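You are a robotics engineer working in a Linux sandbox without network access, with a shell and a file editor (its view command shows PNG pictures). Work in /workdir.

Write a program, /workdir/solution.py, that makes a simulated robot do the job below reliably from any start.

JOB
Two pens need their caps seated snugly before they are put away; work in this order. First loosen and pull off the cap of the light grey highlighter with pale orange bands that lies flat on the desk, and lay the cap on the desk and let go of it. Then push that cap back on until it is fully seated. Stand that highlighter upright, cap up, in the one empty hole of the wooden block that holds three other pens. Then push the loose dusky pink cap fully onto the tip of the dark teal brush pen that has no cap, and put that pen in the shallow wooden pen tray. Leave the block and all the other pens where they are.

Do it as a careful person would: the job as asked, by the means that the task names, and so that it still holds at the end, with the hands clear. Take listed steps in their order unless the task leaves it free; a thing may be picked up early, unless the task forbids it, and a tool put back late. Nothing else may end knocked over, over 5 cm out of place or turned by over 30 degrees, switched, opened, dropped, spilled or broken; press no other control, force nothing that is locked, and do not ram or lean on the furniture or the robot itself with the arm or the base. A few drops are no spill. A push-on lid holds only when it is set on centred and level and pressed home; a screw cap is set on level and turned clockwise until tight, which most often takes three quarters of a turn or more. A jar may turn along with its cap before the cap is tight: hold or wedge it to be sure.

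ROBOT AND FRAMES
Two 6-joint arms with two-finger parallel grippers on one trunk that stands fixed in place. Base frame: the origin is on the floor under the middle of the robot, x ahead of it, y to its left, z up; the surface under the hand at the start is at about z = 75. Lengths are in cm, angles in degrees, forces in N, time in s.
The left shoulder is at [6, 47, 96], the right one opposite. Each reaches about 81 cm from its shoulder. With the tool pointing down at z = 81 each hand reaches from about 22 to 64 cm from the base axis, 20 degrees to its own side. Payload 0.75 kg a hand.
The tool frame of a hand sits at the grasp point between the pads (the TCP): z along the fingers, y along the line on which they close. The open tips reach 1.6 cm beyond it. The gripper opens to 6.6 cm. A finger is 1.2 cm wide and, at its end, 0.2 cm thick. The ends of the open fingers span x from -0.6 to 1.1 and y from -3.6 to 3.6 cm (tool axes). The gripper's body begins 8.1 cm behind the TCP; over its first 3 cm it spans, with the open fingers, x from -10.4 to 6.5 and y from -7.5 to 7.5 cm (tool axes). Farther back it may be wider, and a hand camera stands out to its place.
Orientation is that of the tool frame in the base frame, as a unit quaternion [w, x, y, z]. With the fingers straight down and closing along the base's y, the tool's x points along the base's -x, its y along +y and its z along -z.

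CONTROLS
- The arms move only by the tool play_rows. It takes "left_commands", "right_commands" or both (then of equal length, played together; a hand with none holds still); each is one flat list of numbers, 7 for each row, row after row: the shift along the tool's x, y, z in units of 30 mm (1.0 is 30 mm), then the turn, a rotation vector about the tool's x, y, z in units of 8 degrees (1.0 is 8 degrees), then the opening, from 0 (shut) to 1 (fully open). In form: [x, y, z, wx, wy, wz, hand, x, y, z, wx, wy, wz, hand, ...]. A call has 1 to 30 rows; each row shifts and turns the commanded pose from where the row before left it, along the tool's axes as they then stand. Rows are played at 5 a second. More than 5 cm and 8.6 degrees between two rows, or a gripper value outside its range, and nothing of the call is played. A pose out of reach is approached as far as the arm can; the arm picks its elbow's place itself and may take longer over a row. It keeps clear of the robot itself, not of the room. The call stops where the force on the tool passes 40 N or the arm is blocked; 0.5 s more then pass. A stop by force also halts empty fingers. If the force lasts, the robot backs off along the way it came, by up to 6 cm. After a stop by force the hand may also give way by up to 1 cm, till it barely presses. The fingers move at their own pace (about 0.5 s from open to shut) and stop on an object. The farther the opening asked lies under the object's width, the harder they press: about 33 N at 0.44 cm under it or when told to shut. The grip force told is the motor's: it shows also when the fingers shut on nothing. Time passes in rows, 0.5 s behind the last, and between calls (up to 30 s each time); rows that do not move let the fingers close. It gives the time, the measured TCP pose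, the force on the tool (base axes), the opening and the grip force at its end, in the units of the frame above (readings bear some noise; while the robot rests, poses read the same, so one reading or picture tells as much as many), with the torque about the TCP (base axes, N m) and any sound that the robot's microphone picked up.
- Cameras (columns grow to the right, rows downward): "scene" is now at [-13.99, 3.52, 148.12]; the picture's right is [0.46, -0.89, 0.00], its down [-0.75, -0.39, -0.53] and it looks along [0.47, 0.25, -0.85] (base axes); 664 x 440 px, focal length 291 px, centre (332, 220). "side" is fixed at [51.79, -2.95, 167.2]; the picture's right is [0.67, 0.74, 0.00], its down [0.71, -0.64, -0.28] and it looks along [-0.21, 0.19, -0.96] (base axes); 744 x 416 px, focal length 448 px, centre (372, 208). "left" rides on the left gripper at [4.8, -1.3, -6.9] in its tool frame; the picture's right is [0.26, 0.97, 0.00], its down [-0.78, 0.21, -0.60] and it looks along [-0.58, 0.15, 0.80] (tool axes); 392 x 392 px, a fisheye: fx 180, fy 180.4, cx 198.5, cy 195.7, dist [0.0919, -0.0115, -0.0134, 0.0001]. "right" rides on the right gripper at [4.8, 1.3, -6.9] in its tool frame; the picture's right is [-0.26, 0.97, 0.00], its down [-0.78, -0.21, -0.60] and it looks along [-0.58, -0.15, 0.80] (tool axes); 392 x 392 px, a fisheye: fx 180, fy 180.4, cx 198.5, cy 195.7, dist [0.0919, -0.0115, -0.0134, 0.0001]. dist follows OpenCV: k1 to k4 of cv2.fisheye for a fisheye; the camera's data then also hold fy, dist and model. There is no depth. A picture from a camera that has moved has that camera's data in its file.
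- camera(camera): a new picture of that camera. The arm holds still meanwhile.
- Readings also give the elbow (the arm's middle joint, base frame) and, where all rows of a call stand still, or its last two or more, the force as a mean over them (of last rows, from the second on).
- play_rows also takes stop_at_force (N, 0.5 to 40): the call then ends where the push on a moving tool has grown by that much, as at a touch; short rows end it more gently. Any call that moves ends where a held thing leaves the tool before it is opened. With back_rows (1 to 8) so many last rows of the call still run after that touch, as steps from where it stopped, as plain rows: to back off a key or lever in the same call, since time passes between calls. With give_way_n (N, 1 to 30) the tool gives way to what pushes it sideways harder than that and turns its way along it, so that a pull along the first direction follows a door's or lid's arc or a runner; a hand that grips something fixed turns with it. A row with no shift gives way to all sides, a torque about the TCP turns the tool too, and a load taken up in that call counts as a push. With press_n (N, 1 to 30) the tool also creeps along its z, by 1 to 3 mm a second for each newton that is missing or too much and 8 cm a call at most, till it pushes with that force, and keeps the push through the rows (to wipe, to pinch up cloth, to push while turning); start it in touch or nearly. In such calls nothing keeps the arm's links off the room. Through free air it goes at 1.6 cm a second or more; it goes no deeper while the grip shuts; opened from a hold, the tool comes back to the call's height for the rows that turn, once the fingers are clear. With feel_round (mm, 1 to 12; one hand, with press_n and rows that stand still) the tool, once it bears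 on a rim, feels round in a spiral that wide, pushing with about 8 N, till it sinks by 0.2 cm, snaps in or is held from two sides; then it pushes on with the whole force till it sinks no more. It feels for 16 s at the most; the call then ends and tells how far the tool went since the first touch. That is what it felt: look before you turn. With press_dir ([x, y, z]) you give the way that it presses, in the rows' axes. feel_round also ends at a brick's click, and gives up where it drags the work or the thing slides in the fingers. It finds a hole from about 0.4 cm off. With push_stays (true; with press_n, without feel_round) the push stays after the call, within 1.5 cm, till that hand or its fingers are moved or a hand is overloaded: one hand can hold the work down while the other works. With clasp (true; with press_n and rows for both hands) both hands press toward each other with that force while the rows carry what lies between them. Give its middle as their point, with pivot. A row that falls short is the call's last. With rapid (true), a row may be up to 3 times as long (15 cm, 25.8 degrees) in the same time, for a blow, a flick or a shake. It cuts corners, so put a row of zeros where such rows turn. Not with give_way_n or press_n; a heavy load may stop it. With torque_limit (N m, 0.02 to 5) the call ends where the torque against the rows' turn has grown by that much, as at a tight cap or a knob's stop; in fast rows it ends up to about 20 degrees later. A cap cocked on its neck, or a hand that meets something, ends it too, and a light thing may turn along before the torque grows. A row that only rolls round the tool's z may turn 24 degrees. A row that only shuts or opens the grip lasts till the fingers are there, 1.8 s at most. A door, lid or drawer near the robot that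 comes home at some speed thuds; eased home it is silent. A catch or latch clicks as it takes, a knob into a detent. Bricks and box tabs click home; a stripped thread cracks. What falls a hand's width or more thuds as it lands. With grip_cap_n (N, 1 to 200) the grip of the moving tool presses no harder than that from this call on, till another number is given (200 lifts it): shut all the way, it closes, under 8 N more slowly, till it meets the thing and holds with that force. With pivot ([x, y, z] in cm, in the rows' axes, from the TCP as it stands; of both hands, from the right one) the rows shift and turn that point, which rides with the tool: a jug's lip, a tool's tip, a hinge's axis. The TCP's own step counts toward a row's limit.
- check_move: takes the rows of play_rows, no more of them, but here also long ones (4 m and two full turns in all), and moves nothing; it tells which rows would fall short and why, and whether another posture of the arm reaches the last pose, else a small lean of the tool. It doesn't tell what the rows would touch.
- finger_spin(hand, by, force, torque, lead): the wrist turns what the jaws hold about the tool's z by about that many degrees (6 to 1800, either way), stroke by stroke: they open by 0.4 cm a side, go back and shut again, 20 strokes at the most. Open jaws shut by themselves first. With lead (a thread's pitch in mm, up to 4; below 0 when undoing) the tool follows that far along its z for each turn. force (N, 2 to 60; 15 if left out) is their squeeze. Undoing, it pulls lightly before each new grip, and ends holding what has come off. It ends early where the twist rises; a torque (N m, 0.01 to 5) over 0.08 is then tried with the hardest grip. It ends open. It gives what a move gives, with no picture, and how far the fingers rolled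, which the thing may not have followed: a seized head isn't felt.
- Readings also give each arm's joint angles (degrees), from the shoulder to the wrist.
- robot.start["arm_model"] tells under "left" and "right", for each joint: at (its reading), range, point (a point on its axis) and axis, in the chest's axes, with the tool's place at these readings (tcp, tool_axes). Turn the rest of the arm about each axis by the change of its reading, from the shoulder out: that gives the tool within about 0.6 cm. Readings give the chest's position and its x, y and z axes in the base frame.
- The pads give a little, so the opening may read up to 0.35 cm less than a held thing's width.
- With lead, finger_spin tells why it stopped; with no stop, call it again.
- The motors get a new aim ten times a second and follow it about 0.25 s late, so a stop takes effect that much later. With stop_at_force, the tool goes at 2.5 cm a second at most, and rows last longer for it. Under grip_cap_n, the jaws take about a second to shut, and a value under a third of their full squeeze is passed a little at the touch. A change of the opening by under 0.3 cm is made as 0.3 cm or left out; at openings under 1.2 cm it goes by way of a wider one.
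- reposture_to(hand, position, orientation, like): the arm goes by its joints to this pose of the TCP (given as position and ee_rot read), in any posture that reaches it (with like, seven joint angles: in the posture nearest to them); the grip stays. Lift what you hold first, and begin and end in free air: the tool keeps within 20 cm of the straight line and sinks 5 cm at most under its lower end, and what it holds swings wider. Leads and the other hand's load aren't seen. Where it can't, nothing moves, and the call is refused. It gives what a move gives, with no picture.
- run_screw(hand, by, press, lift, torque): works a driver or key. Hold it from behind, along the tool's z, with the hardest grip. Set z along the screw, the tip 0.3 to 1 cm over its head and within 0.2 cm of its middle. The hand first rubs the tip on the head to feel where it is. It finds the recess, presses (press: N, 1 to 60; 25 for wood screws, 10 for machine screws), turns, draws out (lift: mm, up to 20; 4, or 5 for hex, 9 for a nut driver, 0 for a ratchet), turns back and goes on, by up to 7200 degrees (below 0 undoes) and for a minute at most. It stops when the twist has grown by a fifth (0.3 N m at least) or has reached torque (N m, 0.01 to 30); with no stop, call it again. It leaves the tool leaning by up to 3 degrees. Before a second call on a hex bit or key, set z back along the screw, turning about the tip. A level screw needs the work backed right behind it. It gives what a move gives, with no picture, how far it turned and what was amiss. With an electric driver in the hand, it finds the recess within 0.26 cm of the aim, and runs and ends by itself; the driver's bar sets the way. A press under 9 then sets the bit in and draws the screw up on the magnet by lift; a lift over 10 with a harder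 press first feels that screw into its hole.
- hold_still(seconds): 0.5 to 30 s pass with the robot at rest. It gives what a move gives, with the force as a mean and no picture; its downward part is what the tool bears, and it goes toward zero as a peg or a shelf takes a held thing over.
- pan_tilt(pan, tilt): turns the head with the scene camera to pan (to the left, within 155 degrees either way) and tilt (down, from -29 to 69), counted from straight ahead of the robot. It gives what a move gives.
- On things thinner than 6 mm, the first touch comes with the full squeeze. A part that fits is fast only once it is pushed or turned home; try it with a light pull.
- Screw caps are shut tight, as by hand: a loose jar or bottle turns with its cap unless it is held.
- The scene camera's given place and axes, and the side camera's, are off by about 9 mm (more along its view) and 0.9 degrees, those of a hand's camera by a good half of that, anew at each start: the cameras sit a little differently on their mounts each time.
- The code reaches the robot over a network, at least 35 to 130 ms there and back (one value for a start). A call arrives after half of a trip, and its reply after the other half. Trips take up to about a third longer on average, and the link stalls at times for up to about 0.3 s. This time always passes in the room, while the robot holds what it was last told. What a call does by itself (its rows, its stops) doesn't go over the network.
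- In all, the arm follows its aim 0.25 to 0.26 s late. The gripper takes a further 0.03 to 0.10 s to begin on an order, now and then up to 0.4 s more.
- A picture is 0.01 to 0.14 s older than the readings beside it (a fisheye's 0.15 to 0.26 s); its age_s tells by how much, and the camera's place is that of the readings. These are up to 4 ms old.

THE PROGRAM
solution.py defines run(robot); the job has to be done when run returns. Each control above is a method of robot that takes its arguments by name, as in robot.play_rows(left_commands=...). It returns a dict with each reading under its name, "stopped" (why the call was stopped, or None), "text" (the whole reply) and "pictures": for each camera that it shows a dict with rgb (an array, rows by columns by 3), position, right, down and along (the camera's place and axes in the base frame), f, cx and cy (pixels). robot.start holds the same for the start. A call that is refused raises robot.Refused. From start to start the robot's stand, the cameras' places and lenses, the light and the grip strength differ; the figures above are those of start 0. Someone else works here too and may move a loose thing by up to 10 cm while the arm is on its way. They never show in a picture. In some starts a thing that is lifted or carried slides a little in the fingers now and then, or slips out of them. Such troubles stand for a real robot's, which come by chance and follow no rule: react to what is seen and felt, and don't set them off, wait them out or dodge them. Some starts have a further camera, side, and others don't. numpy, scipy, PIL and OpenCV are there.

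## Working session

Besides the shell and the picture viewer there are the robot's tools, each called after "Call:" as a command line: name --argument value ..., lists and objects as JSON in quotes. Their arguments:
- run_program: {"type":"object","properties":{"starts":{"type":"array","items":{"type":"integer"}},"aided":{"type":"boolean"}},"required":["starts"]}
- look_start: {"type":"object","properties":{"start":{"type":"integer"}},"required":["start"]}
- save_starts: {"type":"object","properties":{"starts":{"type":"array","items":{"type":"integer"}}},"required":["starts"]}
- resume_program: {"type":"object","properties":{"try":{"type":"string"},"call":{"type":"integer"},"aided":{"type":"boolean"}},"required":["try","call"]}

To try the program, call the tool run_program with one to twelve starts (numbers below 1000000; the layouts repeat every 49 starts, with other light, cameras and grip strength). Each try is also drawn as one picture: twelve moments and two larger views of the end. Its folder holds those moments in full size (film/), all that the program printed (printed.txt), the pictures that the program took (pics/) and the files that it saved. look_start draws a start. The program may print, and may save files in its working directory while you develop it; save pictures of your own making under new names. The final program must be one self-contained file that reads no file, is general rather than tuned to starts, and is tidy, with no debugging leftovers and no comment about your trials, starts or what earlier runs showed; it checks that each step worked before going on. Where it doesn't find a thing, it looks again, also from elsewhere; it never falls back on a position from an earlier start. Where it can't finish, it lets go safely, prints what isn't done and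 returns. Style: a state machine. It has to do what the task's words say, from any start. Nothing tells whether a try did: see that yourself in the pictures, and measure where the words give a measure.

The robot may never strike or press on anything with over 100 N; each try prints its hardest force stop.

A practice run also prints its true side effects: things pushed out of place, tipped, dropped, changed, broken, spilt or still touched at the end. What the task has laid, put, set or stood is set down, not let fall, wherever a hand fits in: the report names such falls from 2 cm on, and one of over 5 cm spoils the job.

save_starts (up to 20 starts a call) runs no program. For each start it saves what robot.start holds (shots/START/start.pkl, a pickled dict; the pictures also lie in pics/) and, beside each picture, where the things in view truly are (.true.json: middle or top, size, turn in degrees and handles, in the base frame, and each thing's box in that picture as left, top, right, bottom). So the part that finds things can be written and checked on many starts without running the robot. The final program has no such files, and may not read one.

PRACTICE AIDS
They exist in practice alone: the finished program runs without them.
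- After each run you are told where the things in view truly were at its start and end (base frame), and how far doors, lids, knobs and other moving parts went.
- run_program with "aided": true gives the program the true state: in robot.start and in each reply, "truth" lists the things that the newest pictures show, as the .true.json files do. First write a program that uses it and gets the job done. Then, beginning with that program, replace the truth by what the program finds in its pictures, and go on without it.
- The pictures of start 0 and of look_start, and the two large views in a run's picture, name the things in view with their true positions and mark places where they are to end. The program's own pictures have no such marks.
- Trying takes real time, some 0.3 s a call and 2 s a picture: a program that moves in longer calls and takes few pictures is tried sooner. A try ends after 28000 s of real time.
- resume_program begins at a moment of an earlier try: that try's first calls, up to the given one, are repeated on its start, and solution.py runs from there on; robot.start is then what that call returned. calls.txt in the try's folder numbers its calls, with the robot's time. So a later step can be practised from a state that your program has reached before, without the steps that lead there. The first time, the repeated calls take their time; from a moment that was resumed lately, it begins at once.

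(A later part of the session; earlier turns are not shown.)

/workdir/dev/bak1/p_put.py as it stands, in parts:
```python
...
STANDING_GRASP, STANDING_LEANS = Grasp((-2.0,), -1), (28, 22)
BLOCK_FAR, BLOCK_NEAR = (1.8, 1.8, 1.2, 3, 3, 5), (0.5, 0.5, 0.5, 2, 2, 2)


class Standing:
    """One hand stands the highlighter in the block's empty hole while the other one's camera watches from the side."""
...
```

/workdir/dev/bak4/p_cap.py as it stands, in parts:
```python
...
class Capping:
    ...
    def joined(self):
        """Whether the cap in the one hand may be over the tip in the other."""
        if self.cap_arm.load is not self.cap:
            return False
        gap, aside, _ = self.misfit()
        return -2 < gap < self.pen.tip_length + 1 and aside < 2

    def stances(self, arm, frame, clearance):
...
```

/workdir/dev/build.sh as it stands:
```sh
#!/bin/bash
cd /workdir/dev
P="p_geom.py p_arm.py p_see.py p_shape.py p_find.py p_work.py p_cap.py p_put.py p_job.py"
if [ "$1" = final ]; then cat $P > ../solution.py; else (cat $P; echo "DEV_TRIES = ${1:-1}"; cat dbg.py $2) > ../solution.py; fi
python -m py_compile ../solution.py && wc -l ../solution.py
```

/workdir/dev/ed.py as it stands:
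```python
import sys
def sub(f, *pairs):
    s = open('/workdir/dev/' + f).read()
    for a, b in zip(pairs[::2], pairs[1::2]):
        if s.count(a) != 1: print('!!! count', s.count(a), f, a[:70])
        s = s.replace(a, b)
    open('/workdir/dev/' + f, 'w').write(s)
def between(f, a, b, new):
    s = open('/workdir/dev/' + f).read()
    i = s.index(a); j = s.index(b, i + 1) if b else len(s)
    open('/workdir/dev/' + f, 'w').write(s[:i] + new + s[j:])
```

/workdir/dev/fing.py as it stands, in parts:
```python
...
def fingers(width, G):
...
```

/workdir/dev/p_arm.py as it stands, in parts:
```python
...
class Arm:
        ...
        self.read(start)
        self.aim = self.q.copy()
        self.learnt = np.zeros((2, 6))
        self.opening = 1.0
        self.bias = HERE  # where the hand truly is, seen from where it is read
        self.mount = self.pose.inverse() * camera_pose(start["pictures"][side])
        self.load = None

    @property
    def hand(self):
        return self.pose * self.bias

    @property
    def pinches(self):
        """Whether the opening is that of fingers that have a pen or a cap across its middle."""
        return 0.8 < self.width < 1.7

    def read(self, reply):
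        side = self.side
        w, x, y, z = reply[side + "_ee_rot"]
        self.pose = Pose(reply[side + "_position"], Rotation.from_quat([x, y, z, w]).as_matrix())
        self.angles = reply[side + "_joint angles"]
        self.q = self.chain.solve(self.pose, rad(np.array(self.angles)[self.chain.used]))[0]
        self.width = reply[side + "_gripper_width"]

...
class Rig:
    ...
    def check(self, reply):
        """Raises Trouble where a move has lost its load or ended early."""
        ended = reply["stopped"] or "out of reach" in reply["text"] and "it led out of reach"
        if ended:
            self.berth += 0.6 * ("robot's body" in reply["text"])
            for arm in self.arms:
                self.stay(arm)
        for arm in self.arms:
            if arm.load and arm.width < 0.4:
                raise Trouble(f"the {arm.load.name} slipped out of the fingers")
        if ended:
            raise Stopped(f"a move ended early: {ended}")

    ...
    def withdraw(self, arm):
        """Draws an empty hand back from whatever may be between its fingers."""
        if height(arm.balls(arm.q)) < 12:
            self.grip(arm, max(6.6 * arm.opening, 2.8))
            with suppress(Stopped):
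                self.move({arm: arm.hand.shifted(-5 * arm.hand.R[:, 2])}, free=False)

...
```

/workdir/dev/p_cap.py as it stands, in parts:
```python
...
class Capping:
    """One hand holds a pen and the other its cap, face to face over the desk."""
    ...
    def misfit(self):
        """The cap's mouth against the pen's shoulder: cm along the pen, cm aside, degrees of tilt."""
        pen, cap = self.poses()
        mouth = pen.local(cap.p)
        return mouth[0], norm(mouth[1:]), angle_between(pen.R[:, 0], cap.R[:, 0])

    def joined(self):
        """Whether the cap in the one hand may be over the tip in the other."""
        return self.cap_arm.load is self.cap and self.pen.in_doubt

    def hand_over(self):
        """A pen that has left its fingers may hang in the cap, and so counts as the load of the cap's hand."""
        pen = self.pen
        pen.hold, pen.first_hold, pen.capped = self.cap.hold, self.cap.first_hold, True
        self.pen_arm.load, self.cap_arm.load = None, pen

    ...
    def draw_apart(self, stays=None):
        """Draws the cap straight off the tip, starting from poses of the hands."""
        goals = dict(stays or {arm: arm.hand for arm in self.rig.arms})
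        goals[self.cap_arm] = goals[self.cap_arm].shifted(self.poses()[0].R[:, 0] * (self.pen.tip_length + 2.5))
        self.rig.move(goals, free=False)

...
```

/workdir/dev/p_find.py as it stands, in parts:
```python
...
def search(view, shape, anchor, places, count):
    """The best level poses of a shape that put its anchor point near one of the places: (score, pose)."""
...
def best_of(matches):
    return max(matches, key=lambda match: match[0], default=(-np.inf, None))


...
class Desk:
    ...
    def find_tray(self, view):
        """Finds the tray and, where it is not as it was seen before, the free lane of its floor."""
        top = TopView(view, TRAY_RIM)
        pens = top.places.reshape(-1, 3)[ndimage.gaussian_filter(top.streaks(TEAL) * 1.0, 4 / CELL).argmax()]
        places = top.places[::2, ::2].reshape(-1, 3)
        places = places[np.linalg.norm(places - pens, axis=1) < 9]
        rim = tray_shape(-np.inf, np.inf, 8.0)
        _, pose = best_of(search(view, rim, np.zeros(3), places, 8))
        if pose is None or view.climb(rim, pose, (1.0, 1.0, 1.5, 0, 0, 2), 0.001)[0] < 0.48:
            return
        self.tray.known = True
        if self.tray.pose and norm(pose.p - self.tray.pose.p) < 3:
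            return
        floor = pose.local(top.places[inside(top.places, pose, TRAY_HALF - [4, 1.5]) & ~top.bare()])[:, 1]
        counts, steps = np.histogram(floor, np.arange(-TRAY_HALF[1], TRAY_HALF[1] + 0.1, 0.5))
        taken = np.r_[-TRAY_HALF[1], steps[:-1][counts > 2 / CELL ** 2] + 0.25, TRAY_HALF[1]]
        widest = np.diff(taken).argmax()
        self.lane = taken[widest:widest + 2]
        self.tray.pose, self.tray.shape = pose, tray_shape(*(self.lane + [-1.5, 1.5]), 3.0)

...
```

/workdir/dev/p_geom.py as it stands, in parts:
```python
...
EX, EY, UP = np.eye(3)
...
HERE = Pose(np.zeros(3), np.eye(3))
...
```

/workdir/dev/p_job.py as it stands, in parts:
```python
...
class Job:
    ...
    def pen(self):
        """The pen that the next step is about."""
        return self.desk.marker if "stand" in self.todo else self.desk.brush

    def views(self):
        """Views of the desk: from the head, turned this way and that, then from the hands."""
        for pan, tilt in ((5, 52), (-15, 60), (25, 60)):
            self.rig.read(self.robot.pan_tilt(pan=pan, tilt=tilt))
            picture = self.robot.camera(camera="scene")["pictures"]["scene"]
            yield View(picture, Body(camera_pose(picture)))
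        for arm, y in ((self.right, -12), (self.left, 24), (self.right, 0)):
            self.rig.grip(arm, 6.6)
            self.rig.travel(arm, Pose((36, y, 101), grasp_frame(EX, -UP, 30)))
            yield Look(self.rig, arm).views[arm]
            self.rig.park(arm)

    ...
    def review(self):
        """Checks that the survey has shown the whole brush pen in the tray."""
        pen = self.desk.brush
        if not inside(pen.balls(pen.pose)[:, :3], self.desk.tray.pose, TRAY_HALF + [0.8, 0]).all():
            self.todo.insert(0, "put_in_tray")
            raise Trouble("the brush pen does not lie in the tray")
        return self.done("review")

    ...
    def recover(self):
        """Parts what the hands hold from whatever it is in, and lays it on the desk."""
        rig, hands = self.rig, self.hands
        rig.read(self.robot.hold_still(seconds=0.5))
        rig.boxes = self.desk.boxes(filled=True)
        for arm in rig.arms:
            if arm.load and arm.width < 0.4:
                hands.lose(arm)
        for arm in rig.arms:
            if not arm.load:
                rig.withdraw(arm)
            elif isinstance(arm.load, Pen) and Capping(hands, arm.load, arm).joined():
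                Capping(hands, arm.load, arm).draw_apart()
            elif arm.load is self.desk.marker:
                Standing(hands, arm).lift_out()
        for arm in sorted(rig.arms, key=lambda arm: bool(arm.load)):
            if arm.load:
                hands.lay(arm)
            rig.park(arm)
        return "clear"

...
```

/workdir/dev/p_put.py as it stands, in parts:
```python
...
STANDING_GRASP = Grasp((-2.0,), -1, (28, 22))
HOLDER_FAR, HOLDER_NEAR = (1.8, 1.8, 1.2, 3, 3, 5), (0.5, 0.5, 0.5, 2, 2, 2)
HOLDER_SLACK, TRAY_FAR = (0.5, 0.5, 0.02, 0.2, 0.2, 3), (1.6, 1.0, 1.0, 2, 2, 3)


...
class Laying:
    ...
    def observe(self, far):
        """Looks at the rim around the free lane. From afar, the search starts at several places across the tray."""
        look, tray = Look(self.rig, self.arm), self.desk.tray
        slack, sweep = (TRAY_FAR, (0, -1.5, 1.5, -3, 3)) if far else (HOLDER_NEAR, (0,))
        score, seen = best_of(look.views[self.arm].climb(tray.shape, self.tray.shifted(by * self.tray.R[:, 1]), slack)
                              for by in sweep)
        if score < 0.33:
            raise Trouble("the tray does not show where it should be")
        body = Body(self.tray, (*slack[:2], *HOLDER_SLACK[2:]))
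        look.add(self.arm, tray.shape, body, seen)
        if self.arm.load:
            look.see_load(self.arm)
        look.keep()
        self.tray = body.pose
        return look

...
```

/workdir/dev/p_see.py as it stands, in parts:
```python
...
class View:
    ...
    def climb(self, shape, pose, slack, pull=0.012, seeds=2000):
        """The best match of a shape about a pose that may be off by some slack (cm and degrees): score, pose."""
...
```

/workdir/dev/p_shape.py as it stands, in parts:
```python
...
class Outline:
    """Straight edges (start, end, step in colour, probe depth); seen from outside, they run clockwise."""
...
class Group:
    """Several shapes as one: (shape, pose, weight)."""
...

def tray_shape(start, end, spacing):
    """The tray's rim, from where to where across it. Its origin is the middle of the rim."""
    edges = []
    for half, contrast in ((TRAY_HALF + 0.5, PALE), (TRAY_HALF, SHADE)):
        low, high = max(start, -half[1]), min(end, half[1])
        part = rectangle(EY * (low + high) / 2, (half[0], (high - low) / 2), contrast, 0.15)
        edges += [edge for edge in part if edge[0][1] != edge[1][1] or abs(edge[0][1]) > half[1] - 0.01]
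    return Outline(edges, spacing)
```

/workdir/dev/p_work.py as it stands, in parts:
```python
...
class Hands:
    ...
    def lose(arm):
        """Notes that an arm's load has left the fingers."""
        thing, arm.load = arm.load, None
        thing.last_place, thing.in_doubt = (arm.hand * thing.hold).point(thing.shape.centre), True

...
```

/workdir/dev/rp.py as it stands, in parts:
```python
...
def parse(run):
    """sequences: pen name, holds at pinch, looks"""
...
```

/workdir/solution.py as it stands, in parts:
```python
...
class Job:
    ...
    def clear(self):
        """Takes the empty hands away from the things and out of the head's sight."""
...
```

```bash
cd /workdir/dev; PYTHONPATH=. python - <<'E'
from ed import *
sub('p_cap.py', '''        return self.cap_arm.load is self.cap and self.pen.in_doubt
''', '''        if self.cap_arm.load is not self.cap:
            return False
        gap, aside, _ = self.misfit()
        return -6 < gap < self.pen.tip_length + 1 and aside < 3
''', '''        pen.hold, pen.first_hold, pen.capped = self.cap.hold, self.cap.first_hold, True
''', '''        pen.hold, pen.first_hold, pen.capped, pen.in_doubt = self.cap.hold, self.cap.first_hold, True, True
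''')
sub('p_job.py', '''        for arm in rig.arms:
            if arm.load and arm.width < 0.4:
                hands.lose(arm)
        for arm in rig.arms:
            if not arm.load:
                rig.withdraw(arm)
            elif isinstance(arm.load, Pen) and Capping(hands, arm.load, arm).joined():
                Capping(hands, arm.load, arm).draw_apart()
''', '''        for arm in rig.arms:
            if arm.emptied and self.is_capping(arm):
                Capping(hands, arm.load, arm).hand_over()
            elif arm.emptied:
                hands.lose(arm)
        for arm in rig.arms:
            if not arm.load:
                rig.withdraw(arm)
            elif self.is_capping(arm):
                Capping(hands, arm.load, arm).draw_apart()
''', '''    def views(self):
''', '''    def is_capping(self, arm):
        """Whether an arm's load is a pen whose tip may be in the cap that the other one holds."""
        return isinstance(arm.load, Pen) and Capping(self.hands, arm.load, arm).joined()

    def views(self):
''', "TRAY_HALF + [0.8, 0]", "TRAY_HALF + [2.0, 0]")
sub('p_arm.py', '''    def read(self, reply):
        side = self.side
''', '''    @property
    def emptied(self):
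        """Whether the load has left the fingers."""
        return self.load is not None and self.width < 0.4

    def read(self, reply):
        side = self.side
''', "            if arm.load and arm.width < 0.4:\n", "            if arm.emptied:\n")
E
sleep 200; cat t24_v1.txt | tail -70
```

```text
022_start10        359 3 -0.42 -0.02  0.06  0.51 |  0.11  0.03 -0.02  0.41 |  0.07  0.03 -0.03  0.47 |
022_start1037      392 3 -0.04  0.05  0.41  0.42 | -0.04 -0.09  0.31  0.37 |  0.16  0.01  0.39  0.41 |
022_start12        364 3  0.23 -0.03  0.15  0.38 | -0.15 -0.07  0.09  0.52 | -0.08 -0.07  0.10  0.42 |
022_start13        367 3  0.16  0.03  0.17  0.34 | -0.06  0.02  0.10  0.47 | -0.05  0.01  0.09  0.41 |
022_start777       292 3 -0.09  0.02  0.10  0.44 | -0.08 -0.04  0.11  0.40 | -0.04 -0.05  0.06  0.42 |
022_start8         295 3 -0.17  0.01  0.09  0.38 | -0.12 -0.02  0.11  0.30 | -0.11 -0.01  0.12  0.34 |
023_start15        319 3  0.09 -0.02  0.09  0.53 |  0.12 -0.03  0.07  0.42 |  0.11 -0.02  0.08  0.48 |
023_start17        326 3 -0.06 -0.03  0.21  0.46 | -0.05 -0.03  0.21  0.41 | -0.02 -0.02  0.23  0.43 |
023_start19        304 3  0.16 -0.03  0.14  0.44 | -0.02 -0.04  0.09  0.42 |  0.04 -0.02  0.12  0.43 |
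023_start21        341 3  0.37 -0.01  0.59  0.50 |  0.03 -0.01  0.52  0.41 |  0.12  0.02  0.55  0.46 |
023_start22        297 3  0.08  0.11  0.12  0.39 | -0.13  0.06  0.05  0.36 | -0.12  0.07  0.06  0.37 |
023_start23        451 3  0.79  0.18  0.95  0.38 | -0.09  0.03  0.14  0.41 |  0.15  0.08  0.21  0.40 |
023_start24        346 3 -0.21  0.11  0.08  0.40 | -0.23  0.07  0.05  0.33 | -0.20  0.12  0.07  0.36 |
024_start14        498 3 -0.24  0.04 -0.03  0.40 | -0.20  0.02 -0.01  0.35 | -0.24  0.03 -0.07  0.38 |
024_start23        541 3 -0.79  0.68  1.40  0.50 |  0.01  0.08  0.29  0.40 |  0.03  0.06  0.28  0.46 |
024_start24        350 3  0.01 -0.05  0.25  0.37 | -0.06 -0.06  0.24  0.43 | -0.10 -0.09  0.23  0.38 |
024_start25        300 3  0.33 -0.01  0.02  0.53 |  0.21 -0.02  0.14  0.40 |  0.20 -0.02  0.14  0.48 |
024_start26        416 3 -0.40 -0.03  0.52  0.57 |  0.26 -0.05  0.14  0.43 |  0.24 -0.03  0.15  0.51 |
024_start27        360 3 -0.22 -0.05  0.45  0.46 | -0.13 -0.05  0.59  0.37 | -0.16 -0.16  0.48  0.42 |
027_start14        306 3 -0.17  0.00 -0.01  0.43 | -0.09 -0.01  0.04  0.35 | -0.11 -0.03  0.03  0.39 |
027_start23        283 3 -0.02  0.09  0.26  0.36 | -0.05  0.07  0.14  0.34 | -0.02  0.11  0.23  0.33 |
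027_start26        322 3  0.47  0.17  1.10  0.46 | -0.04 -0.01  0.25  0.45 | -0.01 -0.03  0.22  0.47 |
027_start27        300 3  0.51  0.04  1.52  0.48 |  0.02 -0.12  0.49  0.44 |  0.03 -0.08  0.54  0.44 |
027_start28        317 3  0.11 -0.03  0.21  0.44 | -0.01  0.01  0.16  0.42 | -0.01 -0.00  0.16  0.41 |
027_start30        283 3  0.45 -0.02  0.27  0.47 |  0.04  0.02  0.14  0.44 |  0.16  0.05  0.27  0.44 |
028_start2         351 3 -0.37  0.06  0.35  0.54 | -1.62  1.56  2.72  0.36 | -0.44  0.08  0.35  0.46 |
028_start3         391 3 -0.26  0.04  0.05  0.41 | -0.28 -0.03  0.05  0.37 | -0.23  0.02  0.08  0.39 |
028_start6         341 3 -0.13 -0.08 -0.21  0.36 | -0.20 -0.12 -0.14  0.31 | -0.29 -0.11 -0.18  0.32 |
028_start6         378 3 -0.04 -0.11  0.04  0.35 | -0.25 -0.01  0.07  0.32 | -0.27  0.91  0.06  0.33 |
028_start7         495 3 -0.18 -0.06  0.03  0.43 | -0.11 -0.10  0.01  0.38 | -0.08 -0.08  0.02  0.41 |
029_start4         430 3  0.39 -0.12 -0.09  0.39 | -0.16 -0.09 -0.05  0.34 |  0.01 -0.06 -0.07  0.37 |
029_start6         360 3  0.28 -0.08  0.15  0.51 | -0.03 -0.06  0.14  0.44 |  0.00 -0.05  0.11  0.47 |
029_start8         319 3 -0.14  0.07  0.04  0.37 | -0.17  0.05  0.03  0.27 | -0.17  0.07  0.03  0.33 |
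029_start9         343 3 -0.23  0.07  0.14  0.38 | -0.15 -0.02  0.16  0.43 | -0.15 -0.00  0.18  0.41 |
030_start31        288 3  0.52  0.23  1.68  0.40 |  0.02  0.07  0.34  0.40 | -0.02  0.08  0.55  0.39 |
030_start32        297 3  0.49 -0.09 -0.07  0.52 |  0.24 -0.08  0.12  0.41 |  0.24 -0.08  0.13  0.47 |
030_start33        273 3  0.28  0.05 -0.10  0.52 |  0.12  0.07 -0.01  0.41 |  0.21  0.03 -0.00  0.47 |
030_start34        327 3  0.04  0.06  0.16  0.47 | -0.00  0.03  0.11  0.39 |  0.00  0.00  0.03  0.43 |
030_start35        287 3  0.59 -0.02  0.41  0.42 | -0.10  0.01  0.22  0.44 |  0.51 -0.06  0.23  0.41 |
030_start36        285 3  0.28 -0.04  0.20  0.47 | -0.01 -0.04  0.11  0.49 |  0.02 -0.03  0.13  0.47 |
030_start37        273 3  0.43 -0.09  0.07  0.46 | -0.08 -0.03 -0.00  0.42 | -0.05 -0.04  0.04  0.44 |
030_start38        287 3  0.45  0.25  1.13  0.38 |  0.05  0.03  0.20  0.36 |  0.12  0.07  0.19  0.40 |
032_start1480      270 3  0.09 -0.07  0.58  0.38 | -0.15 -0.17  0.48  0.31 | -0.00 -0.05  0.54  0.35 |
032_start255       302 3  0.17 -0.02  0.58  0.40 | -0.08 -0.03  0.50  0.28 |  0.45 -0.03  0.62  0.33 |
032_start39        341 3 -0.00  0.09  0.09  0.34 | -0.07  0.01 -0.01  0.39 | -0.05  0.06  0.07  0.36 |
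033_start1480      425 4  0.27  0.03  0.11  0.41 |  0.06  0.08  0.19  0.38 |  0.09  0.05  0.12  0.39 |
033_start255       382 8  1.31  0.18  1.36  0.39 |  0.09 -0.07  0.29  0.38 |  0.11 -0.07  0.30  0.40 |
033_start35        299 4  0.54 -0.03  0.51  0.43 | -0.07  0.06  0.35  0.44 |  0.37 -0.02  0.41  0.42 |
033_start39        275 8  0.81  0.31  1.78  0.37 | -0.17 -0.01 -0.19  0.38 | -0.07  0.03  0.06  0.37 |
033_start39        340 8  0.89  0.28  1.20  0.38 | -0.11  0.03  0.04  0.41 | -0.12  0.03  0.05  0.43 |
033_start40        317 4  0.06  0.05  0.16  0.43 | -0.01  0.09  0.15  0.35 |  0.07  0.07  0.10  0.41 |
033_start41        307 4 -0.09  0.07  0.16  0.38 | -0.20  0.00  0.07  0.36 | -0.14  0.09  0.13  0.37 |
033_start43        492 4 -0.02 -0.00  0.18  0.42 |  0.08  0.02  0.22  0.36 |  0.12  0.03  0.21  0.39 |
033_start44        287 4 -0.13  0.09  0.13  0.40 | -0.15 -0.04  0.04  0.41 | -0.14 -0.01  0.09  0.40 |
033_start44        327 4 -0.22  0.15  0.03  0.38 | -0.13  0.04  0.07  0.53 | -0.15  0.05  0.07  0.47 |
033_start44        367 4  0.10  0.27  0.09  0.38 | -0.10  0.23  0.05  0.53 | -0.05  0.27  0.07  0.47 |
033_start44        408 4 -0.20  0.37  0.05  0.39 | -0.14  0.32  0.09  0.50 | -0.15  0.29  0.06  0.44 |
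033_start46        348 4  0.40 -0.01  0.23  0.45 |  0.03  0.08  0.29  0.40 |  0.15  0.08  0.23  0.42 |
033_start47        314 4  0.00  0.06  0.16  0.40 | -0.12 -0.04  0.10  0.37 | -0.08 -0.01  0.12  0.38 |
033_start52        315 4  0.27 -0.02  0.19  0.47 | -0.01  0.02  0.23  0.42 | -0.01  0.01  0.21  0.44 |
033_start53        402 4  0.41 -0.09  0.28  0.50 | -0.03 -0.04  0.21  0.41 | -0.01 -0.04  0.24  0.43 |
lane mean [0.13 0.05 0.34 0.43] sd [0.36 0.13 0.46 0.06] max [1.31 0.68 1.78 0.57] nan 0
full5 mean [-0.08  0.03  0.19  0.4 ] sd [0.23 0.21 0.36 0.06] max [1.62 1.56 2.72 0.53] nan 0
both mean [-0.    0.03  0.17  0.41] sd [0.17 0.14 0.16 0.04] max [0.51 0.91 0.62 0.51] nan 0
```

```bash
cd /workdir/dev; PYTHONPATH=. python - <<'E'
from ed import *
sub('p_shape.py', '''def tray_shape(start, end, spacing):
    """The tray's rim, from where to where across it. Its origin is the middle of the rim."""
''', '''def rim_shape(start, end, spacing):
    """The tray's rim, from where to where across it. Its origin is the middle of the rim."""
''', '''    return Outline(edges, spacing)
''', '''    return Outline(edges, spacing)


WHOLE_RIM = rim_shape(-np.inf, np.inf, 8.0)


def tray_shape(lane):
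    """The tray's rim, of which the part around the free lane of its floor counts most."""
    shape = Group([(WHOLE_RIM, HERE, 1.0), (rim_shape(*(lane + [-1.5, 1.5]), 4.0), HERE, 1.0)])
    shape.centre = EY * lane.mean()
    return shape
''')
sub('p_find.py', '''        rim = tray_shape(-np.inf, np.inf, 8.0)
        _, pose = best_of(search(view, rim, np.zeros(3), places, 8))
        if pose is None or view.climb(rim, pose, (1.0, 1.0, 1.5, 0, 0, 2), 0.001)[0] < 0.48:
''', '''        _, pose = best_of(search(view, WHOLE_RIM, np.zeros(3), places, 8))
        if pose is None or view.climb(WHOLE_RIM, pose, (1.0, 1.0, 1.5, 0, 0, 2), 0.001)[0] < 0.48:
''', "tray_shape(*(self.lane + [-1.5, 1.5]), 3.0)", "tray_shape(self.lane)")
sub('p_put.py', '''HOLDER_FAR, HOLDER_NEAR = (1.8, 1.8, 1.2, 3, 3, 5), (0.5, 0.5, 0.5, 2, 2, 2)
HOLDER_SLACK, TRAY_FAR = (0.5, 0.5, 0.02, 0.2, 0.2, 3), (1.6, 1.0, 1.0, 2, 2, 3)
''', '''BLOCK_FAR, BLOCK_NEAR = (1.8, 1.8, 1.2, 3, 3, 5), (0.5, 0.5, 0.5, 2, 2, 2)
TRAY_FAR, TRAY_NEAR = (1.6, 1.0, 0.3, 2, 2, 3), (0.5, 0.5, 0.2, 2, 2, 2)
HOLDER_SLACK = (0.5, 0.5, 0.02, 0.2, 0.2, 3)
''', "if far else (HOLDER_NEAR, (0,))", "if far else (TRAY_NEAR, (0,))")
s=open('p_put.py').read().replace('HOLDER_FAR','BLOCK_FAR').replace('HOLDER_NEAR','BLOCK_NEAR'); open('p_put.py','w').write(s)
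E
grep -n "HOLDER_\(FAR\|NEAR\)" *.py | grep -v "^t[0-9]\|final_v1\|^v1" | head; awk '$3=="put_in_tray"' /dev/null; grep -h "  TRAY" ../runs/033*/log.txt | awk '{print $NF}' | sort -n | head -8 | tr '\n' ' '; cat x4.py
```

```text
0.21 0.25 0.26 0.32 0.34 0.36 0.36 0.36 
KEYS = {(-12.2, 1.2, 149.3): 2, (-13.3, 3.3, 148.7): 3, (-13.7, -0.7, 147.6): 4, (-12.1, -0.1, 149.3): 5, (-13.5, 2.4, 148.1): 6, (-12.0, 2.0, 149.8): 7, (-12.9, 1.4, 148.5): 8, (-13.0, 0.4, 148.3): 9}
FAULTS = {2: ['move'], 3: ['drop uncap highlighter 1', "drop lay_cap highlighter's 1"], 4: ['drop recap highlighter 2', 'drop cap_brush brush 2'],
          5: ['drop stand highlighter 2', 'drop put_in_tray brush 1'], 6: ['holders'], 7: ["drop recap highlighter's 1", 'drop cap_brush pink 1'], 8: ['move'], 9: ['holders', 'drop stand highlighter 1']}
STATE = [None]; PLAN = []; MOVED = set(); COUNT = Counter()
for _n in list(Job.STEPS) + ['recover', 'clear', 'survey']:
    wrap(Job, _n, None, (lambda n: lambda s: STATE.__setitem__(0, n))(_n))
def _after_survey(job, r):
    rng = np.random.default_rng(int(abs(job.robot.start['pictures']['scene']['position'][0]) * 1000) + len(MOVED))
    if 'move' in PLAN:
        for t in job.desk.things():
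            if t.pose is not None and t.name not in MOVED:
                MOVED.add(t.name); d = heading(rng.uniform(0, 360)) * rng.uniform(5, 10)
                t.pose = t.pose.turned(rotation(UP * rad(rng.uniform(-40, 40))), t.middle).shifted(d); say('  !! FAULT moved', t.name, d)
    if 'holders' in PLAN:
        h = job.desk.block if 'block' not in MOVED else job.desk.tray
        if h.name not in MOVED:
            MOVED.add(h.name); d = heading(rng.uniform(0, 360)) * rng.uniform(4, 8)
            h.pose = h.pose.turned(rotation(UP * rad(rng.uniform(-15, 15))), h.pose.p).shifted(d); say('  !! FAULT moved', h.name, d); job.rig.boxes = job.desk.boxes()
wrap(Job, 'survey', _after_survey)
def _after_travel(rig, r, arm, *a):
    if arm.load:
        key = f'drop {STATE[0]} {arm.load.name.split()[0]}'; COUNT[key] += 1
        for f in list(PLAN):
            if f.startswith(key + ' ') and COUNT[key] >= min(int(f.split()[-1]), 2 if STATE[0] == 'stand' else 1):
                PLAN.remove(f); say('  !! FAULT', f, arm.hand.point(PINCH))
                SPY.play_rows(**{arm.side + '_commands': [0, 0, 0, 0, 0, 0, 0.35] * 4 + [0, 0, 0, 0, 0, 0, 0] * 4})
                rig.play({arm: [arm.aim]})
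wrap(Rig, 'travel', _after_travel)
_run = run
def run(robot):
    PLAN.extend(FAULTS[KEYS[tuple(round(float(x), 1) for x in robot.start['pictures']['scene']['position'])]]); print(PLAN)
    _run(robot)
```

```bash
cd /workdir/dev; export OMP_NUM_THREADS=1; cat > v2.py <<'E'
def parts(spec, lane): return tray_shape(lane)
_b = best_of; LOW = []
def best_of(m):
    r = _b(m); LOW.append(r[0]); return r
_one = one
def one(a):
    LOW.clear(); out, ims = _one(a); out[-1, 3] = min(LOW); return out, ims
E
nohup python t24.py v2.py new > t24_v2.txt 2>&1 &
cd /workdir/dev; sed -i 's/if score < 0.33:\(\s*\)$/if score < 0.29:/' p_put.py; grep -n "score < 0" p_put.py; ./build.sh 6; awk 'length>120' p_*.py; python -c "import ast;ast.parse(open('../solution.py').read())"
```

```text
155:        if score < 0.29:
2096 ../solution.py
```

Call:
run_program --starts '[1480,255,39,44,43,54,55,56]' --aided true

```text
start 1480: the program ran to its end; ended at 766 s after 382 calls; force stops 0; side effects: none; picture: runs/034_start1480/film.png
truly, at the start (base frame, cm): apricot highlighter middle [54.2, -13.0, 75.6], turned -90.0 degrees; marker stand's hole top [52.0, -5.9, 75.4], turned -90.0 degrees; rose brush pen middle [54.0, 13.0, 75.5], turned -90.0 degrees; pen tray top [33.0, 16.0, 75.5], turned -90.0 degrees; sky pen cap middle [40.0, 20.4, 76.1], turned -90.0 degrees; sky brush pen middle [32.5, 20.4, 76.0], turned -90.0 degrees; cocoa pen cap middle [40.1, 18.4, 76.1], turned -90.0 degrees; cocoa brush pen middle [32.6, 18.4, 76.0], turned -90.0 degrees; plum pen cap middle [40.2, 22.5, 76.1], turned -90.0 degrees; plum brush pen middle [32.7, 22.5, 76.0], turned -90.0 degrees; mist pen cap middle [40.2, 16.3, 76.1], turned -90.0 degrees; mist brush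 pen middle [32.7, 16.3, 76.0], turned -90.0 degrees; coral pen cap middle [40.1, 24.5, 76.1], turned -90.0 degrees; coral brush pen middle [32.6, 24.5, 76.0], turned -90.0 degrees; brick pen cap middle [40.0, 14.3, 76.1], turned -90.0 degrees; moss pen cap middle [40.0, 26.6, 76.1], turned -90.0 degrees
truly, at the end (base frame, cm): apricot highlighter middle [51.8, -6.1, 81.6], turned -5.0 degrees; marker stand's hole top [51.8, -6.0, 75.4], turned -91.0 degrees; rose brush pen middle [33.5, 8.6, 76.1], turned -110.0 degrees; pen tray top [33.0, 16.0, 75.5], turned -90.0 degrees; moss brush pen middle [32.5, 26.6, 76.0], turned -90.0 degrees; eraser middle [25.0, -28.0, 75.6], turned -90.0 degrees; coral brush pen middle [32.6, 24.5, 76.0], turned -90.0 degrees; moss pen cap middle [40.0, 26.6, 76.1], turned -90.0 degrees; plum brush pen middle [32.7, 22.5, 76.0], turned -90.0 degrees; coral pen cap middle [40.1, 24.5, 76.1], turned -90.0 degrees; sky brush pen middle [32.5, 20.4, 76.0], turned -90.0 degrees; plum pen cap middle [40.2, 22.5, 76.1], turned -90.0 degrees; cocoa brush pen middle [32.6, 18.4, 76.0], turned -90.0 degrees; sky pen cap middle [40.0, 20.4, 76.1], turned -90.0 degrees; bookmark ribbon middle [51.9, 36.1, 75.1], its own corners [[55.2, 36.6, 75.6], [55.0, 37.4, 75.6], [48.6, 35.6, 75.0], [48.9, 34.8, 75.0]], 100% lying open; mist brush pen middle [32.7, 16.3, 76.0], turned -90.0 degrees
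truly, parts that move: print key slides from 0 (shut) to 2 (open) mm: -0 at the start, -0 to -0 on the way, -0 at the end; label printer's power key slides from 0 (shut) to 2 (open) mm: -0 at the start, -0 to -0 on the way, -0 at the end; cassette flap turns from 0 (shut) to 110 (open) degrees: -0 at the start, -0 to -0 on the way, -0 at the end

start 255: the program ran to its end; ended at 703 s after 322 calls; force stops 0; side effects: none; picture: runs/034_start255/film.png
truly, at the start (base frame, cm): apricot highlighter middle [54.2, -13.0, 75.6], turned -90.0 degrees; marker stand's hole top [52.0, -5.9, 75.4], turned -90.0 degrees; rose brush pen middle [54.0, 13.0, 75.5], turned -90.0 degrees; pen tray top [33.0, 16.0, 75.5], turned -90.0 degrees; brick brush pen middle [32.5, 14.3, 76.0], turned -90.0 degrees; mist brush pen middle [32.7, 16.3, 76.0], turned -90.0 degrees; black fineliner cap middle [51.9, 1.9, 87.2], turned 0.0 degrees; cocoa brush pen middle [32.6, 18.4, 76.0], turned -90.0 degrees; pen tray middle [33.0, 16.0, 75.8], turned -90.0 degrees; sky brush pen middle [32.5, 20.4, 76.0], turned -90.0 degrees; brick pen cap middle [40.0, 14.3, 76.1], turned -90.0 degrees; mist pen cap middle [40.2, 16.3, 76.1], turned -90.0 degrees; plum brush pen middle [32.7, 22.5, 76.0], turned -90.0 degrees; sepia fineliner cap middle [51.9, -0.7, 87.2], turned 0.0 degrees; cocoa pen cap middle [40.1, 18.4, 76.1], turned -90.0 degrees; sky pen cap middle [40.0, 20.4, 76.1], turned -90.0 degrees
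truly, at the end (base frame, cm): apricot highlighter middle [52.3, -6.0, 81.6], turned -33.0 degrees; marker stand's hole top [52.2, -6.0, 75.4], turned -89.0 degrees; rose brush pen middle [33.0, 8.6, 76.1], turned -70.0 degrees; pen tray top [33.0, 16.0, 75.5], turned -90.0 degrees; moss brush pen middle [32.5, 26.6, 76.0], turned -90.0 degrees; eraser middle [25.0, -28.0, 75.6], turned -90.0 degrees; coral brush pen middle [32.6, 24.5, 76.0], turned -90.0 degrees; moss pen cap middle [40.0, 26.6, 76.1], turned -90.0 degrees; plum brush pen middle [32.7, 22.5, 76.0], turned -90.0 degrees; coral pen cap middle [40.1, 24.5, 76.1], turned -90.0 degrees; sky brush pen middle [32.5, 20.4, 76.0], turned -90.0 degrees; plum pen cap middle [40.2, 22.5, 76.1], turned -90.0 degrees; cocoa brush pen middle [32.6, 18.4, 76.0], turned -90.0 degrees; sky pen cap middle [40.0, 20.4, 76.1], turned -90.0 degrees; bookmark ribbon middle [51.9, 36.1, 75.1], its own corners [[55.2, 36.6, 75.6], [55.0, 37.5, 75.6], [48.6, 35.6, 75.0], [48.9, 34.8, 75.0]], 100% lying open; mist brush pen middle [32.7, 16.3, 76.0], turned -90.0 degrees
truly, parts that move: print key slides from 0 (shut) to 2 (open) mm: -0 at the start, -0 to -0 on the way, -0 at the end; label printer's power key slides from 0 (shut) to 2 (open) mm: -0 at the start, -0 to -0 on the way, -0 at the end; cassette flap turns from 0 (shut) to 110 (open) degrees: -0 at the start, -0 to -0 on the way, -0 at the end

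start 39: the program ran to its end; ended at 691 s after 310 calls; force stops 0; side effects: none; picture: runs/034_start39/film.png
truly, at the start (base frame, cm): apricot highlighter middle [54.2, -8.0, 75.6], turned -90.0 degrees; marker stand's hole top [52.0, -0.9, 75.4], turned -90.0 degrees; rose brush pen middle [54.0, 18.0, 75.5], turned -90.0 degrees; pen tray top [33.0, 21.0, 75.5], turned -90.0 degrees; blush highlighter cap middle [51.9, 1.7, 87.2], turned 0.0 degrees; sepia fineliner cap middle [51.9, 4.3, 87.2], turned 0.0 degrees; black fineliner cap middle [51.9, 6.9, 87.2], turned 0.0 degrees; rose pen cap middle [35.6, 2.0, 75.6], turned -90.0 degrees; blush highlighter middle [52.0, 1.7, 81.6], turned 0.0 degrees; sepia fineliner middle [52.0, 4.3, 81.6], turned 0.0 degrees; black fineliner middle [52.0, 6.9, 81.6], turned 0.0 degrees; marker stand middle [52.0, 3.0, 77.9], turned -90.0 degrees; eraser middle [25.0, -23.0, 75.6], turned -90.0 degrees; sky brush pen middle [32.5, 25.4, 76.0], turned -90.0 degrees; cocoa brush pen middle [32.6, 23.4, 76.0], turned -90.0 degrees; plum brush pen middle [32.7, 27.5, 76.0], turned -90.0 degrees
truly, at the end (base frame, cm): apricot highlighter middle [51.8, -0.9, 81.6], turned -14.0 degrees; marker stand's hole top [51.9, -0.9, 75.4], turned -91.0 degrees; rose brush pen middle [33.6, 13.4, 76.1], turned -110.0 degrees; pen tray top [33.0, 21.0, 75.5], turned -90.0 degrees; moss brush pen middle [32.5, 31.6, 76.0], turned -90.0 degrees; coral brush pen middle [32.6, 29.5, 76.0], turned -90.0 degrees; moss pen cap middle [40.0, 31.6, 76.1], turned -90.0 degrees; plum brush pen middle [32.7, 27.5, 76.0], turned -90.0 degrees; coral pen cap middle [40.1, 29.5, 76.1], turned -90.0 degrees; sky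 brush pen middle [32.5, 25.4, 76.0], turned -90.0 degrees; plum pen cap middle [40.2, 27.5, 76.1], turned -90.0 degrees; cocoa brush pen middle [32.6, 23.4, 76.0], turned -90.0 degrees; sky pen cap middle [40.0, 25.4, 76.1], turned -90.0 degrees; eraser middle [25.0, -23.0, 75.6], turned -90.0 degrees; mist brush pen middle [32.7, 21.3, 76.0], turned -90.0 degrees; cocoa pen cap middle [40.1, 23.4, 76.1], turned -90.0 degrees
truly, parts that move: print key slides from 0 (shut) to 2 (open) mm: -0 at the start, -0 to -0 on the way, -0 at the end; label printer's power key slides from 0 (shut) to 2 (open) mm: -0 at the start, -0 to -0 on the way, -0 at the end; cassette flap turns from 0 (shut) to 110 (open) degrees: -0 at the start, -0 to -0 on the way, -0 at the end

start 44: the program ran to its end; ended at 706 s after 329 calls; force stops 0; side effects: none; picture: runs/034_start44/film.png
truly, at the start (base frame, cm): apricot highlighter middle [54.2, -8.0, 75.6], turned -90.0 degrees; marker stand's hole top [52.0, -0.9, 75.4], turned -90.0 degrees; rose brush pen middle [54.1, 18.0, 75.5], turned -90.0 degrees; pen tray top [33.0, 21.0, 75.5], turned -90.0 degrees; sky pen cap middle [40.0, 25.4, 76.1], turned -90.0 degrees; plum pen cap middle [40.2, 27.5, 76.1], turned -90.0 degrees; sky brush pen middle [32.5, 25.4, 76.0], turned -90.0 degrees; plum brush pen middle [32.7, 27.5, 76.0], turned -90.0 degrees; cocoa pen cap middle [40.1, 23.4, 76.1], turned -90.0 degrees; cocoa brush pen middle [32.6, 23.4, 76.0], turned -90.0 degrees; coral pen cap middle [40.1, 29.5, 76.1], turned -90.0 degrees; coral brush pen middle [32.6, 29.5, 76.0], turned -90.0 degrees; mist pen cap middle [40.2, 21.3, 76.1], turned -90.0 degrees; mist brush pen middle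 [32.7, 21.3, 76.0], turned -90.0 degrees; moss pen cap middle [40.0, 31.6, 76.1], turned -90.0 degrees; moss brush pen middle [32.5, 31.6, 76.0], turned -90.0 degrees
truly, at the end (base frame, cm): apricot highlighter middle [52.2, -1.0, 81.6], turned -45.0 degrees; marker stand's hole top [52.2, -1.0, 75.4], turned -89.0 degrees; rose brush pen middle [33.6, 13.7, 76.1], turned -110.0 degrees; pen tray top [33.0, 21.0, 75.5], turned -90.0 degrees; moss brush pen middle [32.5, 31.6, 76.0], turned -90.0 degrees; coral brush pen middle [32.6, 29.5, 76.0], turned -90.0 degrees; plum brush pen middle [32.7, 27.5, 76.0], turned -90.0 degrees; moss pen cap middle [40.0, 31.6, 76.1], turned -90.0 degrees; coral pen cap middle [40.1, 29.5, 76.1], turned -90.0 degrees; sky brush pen middle [32.5, 25.4, 76.0], turned -90.0 degrees; plum pen cap middle [40.2, 27.5, 76.1], turned -90.0 degrees; cocoa brush pen middle [32.6, 23.4, 76.0], turned -90.0 degrees; sky pen cap middle [40.0, 25.4, 76.1], turned -90.0 degrees; eraser middle [25.0, -23.0, 75.6], turned -90.0 degrees; mist brush pen middle [32.7, 21.3, 76.0], turned -90.0 degrees; cocoa pen cap middle [40.1, 23.4, 76.1], turned -90.0 degrees
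truly, parts that move: print key slides from 0 (shut) to 2 (open) mm: -0 at the start, -0 to -0 on the way, -0 at the end; label printer's power key slides from 0 (shut) to 2 (open) mm: -0 at the start, -0 to -0 on the way, -0 at the end; cassette flap turns from 0 (shut) to 110 (open) degrees: -0 at the start, -0 to -0 on the way, -0 at the end

start 43: the program ran to its end; ended at 683 s after 307 calls; force stops 0; side effects: none; picture: runs/034_start43/film.png
truly, at the start (base frame, cm): apricot highlighter middle [54.2, -8.0, 75.6], turned -90.0 degrees; marker stand's hole top [52.0, -0.9, 75.4], turned -90.0 degrees; rose brush pen middle [54.0, 18.0, 75.5], turned -90.0 degrees; pen tray top [33.0, 21.0, 75.5], turned -90.0 degrees; cocoa brush pen middle [32.6, 23.4, 76.0], turned -90.0 degrees; sky brush pen middle [32.5, 25.4, 76.0], turned -90.0 degrees; mist brush pen middle [32.7, 21.3, 76.0], turned -90.0 degrees; plum brush pen middle [32.7, 27.5, 76.0], turned -90.0 degrees; brick brush pen middle [32.5, 19.3, 76.0], turned -90.0 degrees; cocoa pen cap middle [40.1, 23.4, 76.1], turned -90.0 degrees; sky pen cap middle [40.0, 25.4, 76.1], turned -90.0 degrees; mist pen cap middle [40.2, 21.3, 76.1], turned -90.0 degrees; coral brush pen middle [32.6, 29.5, 76.0], turned -90.0 degrees; plum pen cap middle [40.2, 27.5, 76.1], turned -90.0 degrees; pen tray middle [33.0, 21.0, 75.8], turned -90.0 degrees; brick pen cap middle [40.0, 19.3, 76.1], turned -90.0 degrees
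truly, at the end (base frame, cm): apricot highlighter middle [51.9, -1.0, 81.6], turned -11.0 degrees; marker stand's hole top [52.0, -0.9, 75.4], turned -90.0 degrees; rose brush pen middle [33.8, 13.5, 76.1], turned -110.0 degrees; pen tray top [33.0, 21.0, 75.5], turned -90.0 degrees; moss brush pen middle [32.4, 31.6, 76.0], turned -90.0 degrees; coral brush pen middle [32.6, 29.5, 76.0], turned -90.0 degrees; moss pen cap middle [40.0, 31.6, 76.1], turned -90.0 degrees; plum brush pen middle [32.7, 27.5, 76.0], turned -90.0 degrees; coral pen cap middle [40.1, 29.5, 76.1], turned -90.0 degrees; sky brush pen middle [32.5, 25.4, 76.0], turned -90.0 degrees; plum pen cap middle [40.2, 27.5, 76.1], turned -90.0 degrees; cocoa brush pen middle [32.6, 23.4, 76.0], turned -90.0 degrees; sky pen cap middle [40.0, 25.4, 76.1], turned -90.0 degrees; eraser middle [25.0, -23.0, 75.6], turned -90.0 degrees; mist brush pen middle [32.7, 21.3, 76.0], turned -90.0 degrees; cocoa pen cap middle [40.1, 23.4, 76.1], turned -90.0 degrees
truly, parts that move: print key slides from 0 (shut) to 2 (open) mm: -0 at the start, -0 to -0 on the way, -0 at the end; label printer's power key slides from 0 (shut) to 2 (open) mm: -0 at the start, -0 to -0 on the way, -0 at the end; cassette flap turns from 0 (shut) to 110 (open) degrees: -0 at the start, -0 to -0 on the way, -0 at the end

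start 54: the program ran to its end; ended at 637 s after 277 calls; force stops 0; side effects: none; picture: runs/034_start54/film.png
truly, at the start (base frame, cm): apricot highlighter middle [54.2, -8.0, 75.6], turned -90.0 degrees; marker stand's hole top [52.0, -0.9, 75.4], turned -90.0 degrees; rose brush pen middle [54.1, 18.0, 75.5], turned -90.0 degrees; pen tray top [33.0, 21.0, 75.5], turned -90.0 degrees; sky pen cap middle [40.0, 25.4, 76.1], turned -90.0 degrees; plum pen cap middle [40.2, 27.5, 76.1], turned -90.0 degrees; cocoa pen cap middle [40.1, 23.4, 76.1], turned -90.0 degrees; coral pen cap middle [40.1, 29.5, 76.1], turned -90.0 degrees; mist pen cap middle [40.2, 21.3, 76.1], turned -90.0 degrees; moss pen cap middle [40.0, 31.6, 76.1], turned -90.0 degrees; brick pen cap middle [40.0, 19.3, 76.1], turned -90.0 degrees; plum brush pen middle [32.7, 27.5, 76.0], turned -90.0 degrees; sky brush pen middle [32.5, 25.4, 76.0], turned -90.0 degrees; cocoa brush pen middle [32.6, 23.4, 76.0], turned -90.0 degrees; coral brush pen middle [32.6, 29.5, 76.0], turned -90.0 degrees; mist brush pen middle [32.7, 21.3, 76.0], turned -90.0 degrees
truly, at the end (base frame, cm): apricot highlighter middle [51.9, -1.0, 81.6], turned -44.0 degrees; marker stand's hole top [52.0, -0.9, 75.4], turned -90.0 degrees; rose brush pen middle [54.1, 18.0, 75.5], turned -90.0 degrees; pen tray top [33.0, 21.0, 75.5], turned -90.0 degrees; moss brush pen middle [32.5, 31.6, 76.0], turned -90.0 degrees; coral brush pen middle [32.6, 29.5, 76.0], turned -90.0 degrees; plum brush pen middle [32.7, 27.5, 76.0], turned -90.0 degrees; moss pen cap middle [40.0, 31.6, 76.1], turned -90.0 degrees; coral pen cap middle [40.1, 29.5, 76.1], turned -90.0 degrees; sky brush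 pen middle [32.5, 25.4, 76.0], turned -90.0 degrees; plum pen cap middle [40.2, 27.5, 76.1], turned -90.0 degrees; cocoa brush pen middle [32.6, 23.4, 76.0], turned -90.0 degrees; sky pen cap middle [40.0, 25.4, 76.1], turned -90.0 degrees; mist brush pen middle [32.7, 21.3, 76.0], turned -90.0 degrees; cocoa pen cap middle [40.1, 23.4, 76.1], turned -90.0 degrees; eraser middle [25.0, -23.0, 75.6], turned -90.0 degrees
truly, parts that move: print key slides from 0 (shut) to 2 (open) mm: -0 at the start, -0 to -0 on the way, -0 at the end; label printer's power key slides from 0 (shut) to 2 (open) mm: -0 at the start, -0 to -0 on the way, -0 at the end; cassette flap turns from 0 (shut) to 110 (open) degrees: -0 at the start, -0 to -0 on the way, -0 at the end
cap_brush: the pink cap is out of reach
cap_brush: the fingers missed the brush pen
recover: the left arm cannot reach that far
recover: the left arm cannot reach that far
recover: the left arm cannot reach that far
recover: the left arm cannot reach that far
Not done: push the pink cap onto the brush pen; put the brush pen in the tray; see that the brush pen lies in the tray; see that the highlighter still stands

start 55: the program ran to its end; ended at 777 s after 374 calls; force stops 0; side effects: none; picture: runs/034_start55/film.png
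truly, at the start (base frame, cm): apricot highlighter middle [54.2, -3.0, 75.6], turned -90.0 degrees; marker stand's hole top [52.0, 4.1, 75.4], turned -90.0 degrees; rose brush pen middle [54.1, 23.0, 75.5], turned -90.0 degrees; pen tray top [33.0, 26.0, 75.5], turned -90.0 degrees; brick brush pen middle [32.5, 24.3, 76.0], turned -90.0 degrees; mist brush pen middle [32.7, 26.3, 76.0], turned -90.0 degrees; brick pen cap middle [40.0, 24.3, 76.1], turned -90.0 degrees; cocoa brush pen middle [32.6, 28.4, 76.0], turned -90.0 degrees; black fineliner cap middle [51.9, 11.9, 87.2], turned 0.0 degrees; mist pen cap middle [40.2, 26.3, 76.1], turned -90.0 degrees; pen tray middle [33.0, 26.0, 75.8], turned -90.0 degrees; cocoa pen cap middle [40.1, 28.4, 76.1], turned -90.0 degrees; sky brush pen middle [32.5, 30.4, 76.0], turned -90.0 degrees; sky pen cap middle [40.0, 30.4, 76.1], turned -90.0 degrees; plum brush pen middle [32.7, 32.5, 76.0], turned -90.0 degrees; sepia fineliner cap middle [51.9, 9.3, 87.2], turned 0.0 degrees
truly, at the end (base frame, cm): apricot highlighter middle [52.1, 3.8, 81.6], turned -35.0 degrees; marker stand's hole top [52.0, 3.9, 75.4], turned -90.0 degrees; rose brush pen middle [32.7, 18.4, 76.1], turned 108.0 degrees; pen tray top [33.0, 26.0, 75.5], turned -90.0 degrees; moss brush pen middle [32.5, 36.6, 76.0], turned -90.0 degrees; coral brush pen middle [32.6, 34.5, 76.0], turned -90.0 degrees; plum brush pen middle [32.7, 32.5, 76.0], turned -90.0 degrees; moss pen cap middle [40.0, 36.6, 76.1], turned -90.0 degrees; sky brush pen middle [32.5, 30.4, 76.0], turned -90.0 degrees; coral pen cap middle [40.1, 34.5, 76.1], turned -90.0 degrees; cocoa brush pen middle [32.6, 28.4, 76.0], turned -90.0 degrees; plum pen cap middle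 [40.2, 32.5, 76.1], turned -90.0 degrees; sky pen cap middle [40.0, 30.4, 76.1], turned -90.0 degrees; mist brush pen middle [32.7, 26.3, 76.0], turned -90.0 degrees; cocoa pen cap middle [40.1, 28.4, 76.1], turned -90.0 degrees; pen tray middle [33.0, 26.0, 75.8], turned -90.0 degrees
truly, parts that move: print key slides from 0 (shut) to 2 (open) mm: -0 at the start, -0 to -0 on the way, -0 at the end; label printer's power key slides from 0 (shut) to 2 (open) mm: -0 at the start, -0 to -0 on the way, -0 at the end; cassette flap turns from 0 (shut) to 110 (open) degrees: -0 at the start, -0 to -0 on the way, -0 at the end

start 56: the program ran to its end; ended at 712 s after 324 calls; force stops 0; side effects: none; picture: runs/034_start56/film.png
truly, at the start (base frame, cm): apricot highlighter middle [54.2, -13.0, 75.6], turned -90.0 degrees; marker stand's hole top [52.0, -5.9, 75.4], turned -90.0 degrees; rose brush pen middle [54.0, 13.0, 75.5], turned -90.0 degrees; pen tray top [33.0, 16.0, 75.5], turned -90.0 degrees; black fineliner cap middle [51.9, 1.9, 87.2], turned 0.0 degrees; brick brush pen middle [32.5, 14.3, 76.0], turned -90.0 degrees; mist brush pen middle [32.7, 16.3, 76.0], turned -90.0 degrees; sepia fineliner cap middle [51.9, -0.7, 87.2], turned 0.0 degrees; cocoa brush pen middle [32.6, 18.4, 76.0], turned -90.0 degrees; brick pen cap middle [40.0, 14.3, 76.1], turned -90.0 degrees; pen tray middle [33.0, 16.0, 75.8], turned -90.0 degrees; mist pen cap middle [40.2, 16.3, 76.1], turned -90.0 degrees; sky brush pen middle [32.5, 20.4, 76.0], turned -90.0 degrees; cocoa pen cap middle [40.1, 18.4, 76.1], turned -90.0 degrees; blush highlighter cap middle [51.9, -3.3, 87.2], turned 0.0 degrees; plum brush pen middle [32.7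, 22.5, 76.0], turned -90.0 degrees
truly, at the end (base frame, cm): apricot highlighter middle [51.8, -6.0, 81.6], turned -9.0 degrees; marker stand's hole top [51.8, -6.0, 75.4], turned -91.0 degrees; rose brush pen middle [33.4, 9.0, 76.1], turned -70.0 degrees; pen tray top [33.0, 16.0, 75.5], turned -90.0 degrees; eraser middle [25.0, -28.0, 75.6], turned -90.0 degrees; moss brush pen middle [32.5, 26.6, 76.0], turned -90.0 degrees; coral brush pen middle [32.6, 24.5, 76.0], turned -90.0 degrees; moss pen cap middle [40.0, 26.6, 76.1], turned -90.0 degrees; plum brush pen middle [32.7, 22.5, 76.0], turned -90.0 degrees; coral pen cap middle [40.1, 24.5, 76.1], turned -90.0 degrees; sky brush pen middle [32.5, 20.4, 76.0], turned -90.0 degrees; plum pen cap middle [40.2, 22.5, 76.1], turned -90.0 degrees; bookmark ribbon middle [51.9, 36.1, 75.1], its own corners [[55.2, 36.6, 75.6], [55.0, 37.5, 75.6], [48.6, 35.6, 75.0], [48.9, 34.8, 75.0]], 100% lying open; cocoa brush pen middle [32.6, 18.4, 76.0], turned -90.0 degrees; sky pen cap middle [40.0, 20.4, 76.1], turned -90.0 degrees; cocoa pen cap middle [40.1, 18.4, 76.1], turned -90.0 degrees
truly, parts that move: print key slides from 0 (shut) to 2 (open) mm: -0 at the start, -0 to -0 on the way, -0 at the end; label printer's power key slides from 0 (shut) to 2 (open) mm: -0 at the start, -0 to -0 on the way, -0 at the end; cassette flap turns from 0 (shut) to 110 (open) degrees: -0 at the start, -0 to -0 on the way, -0 at the end
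```

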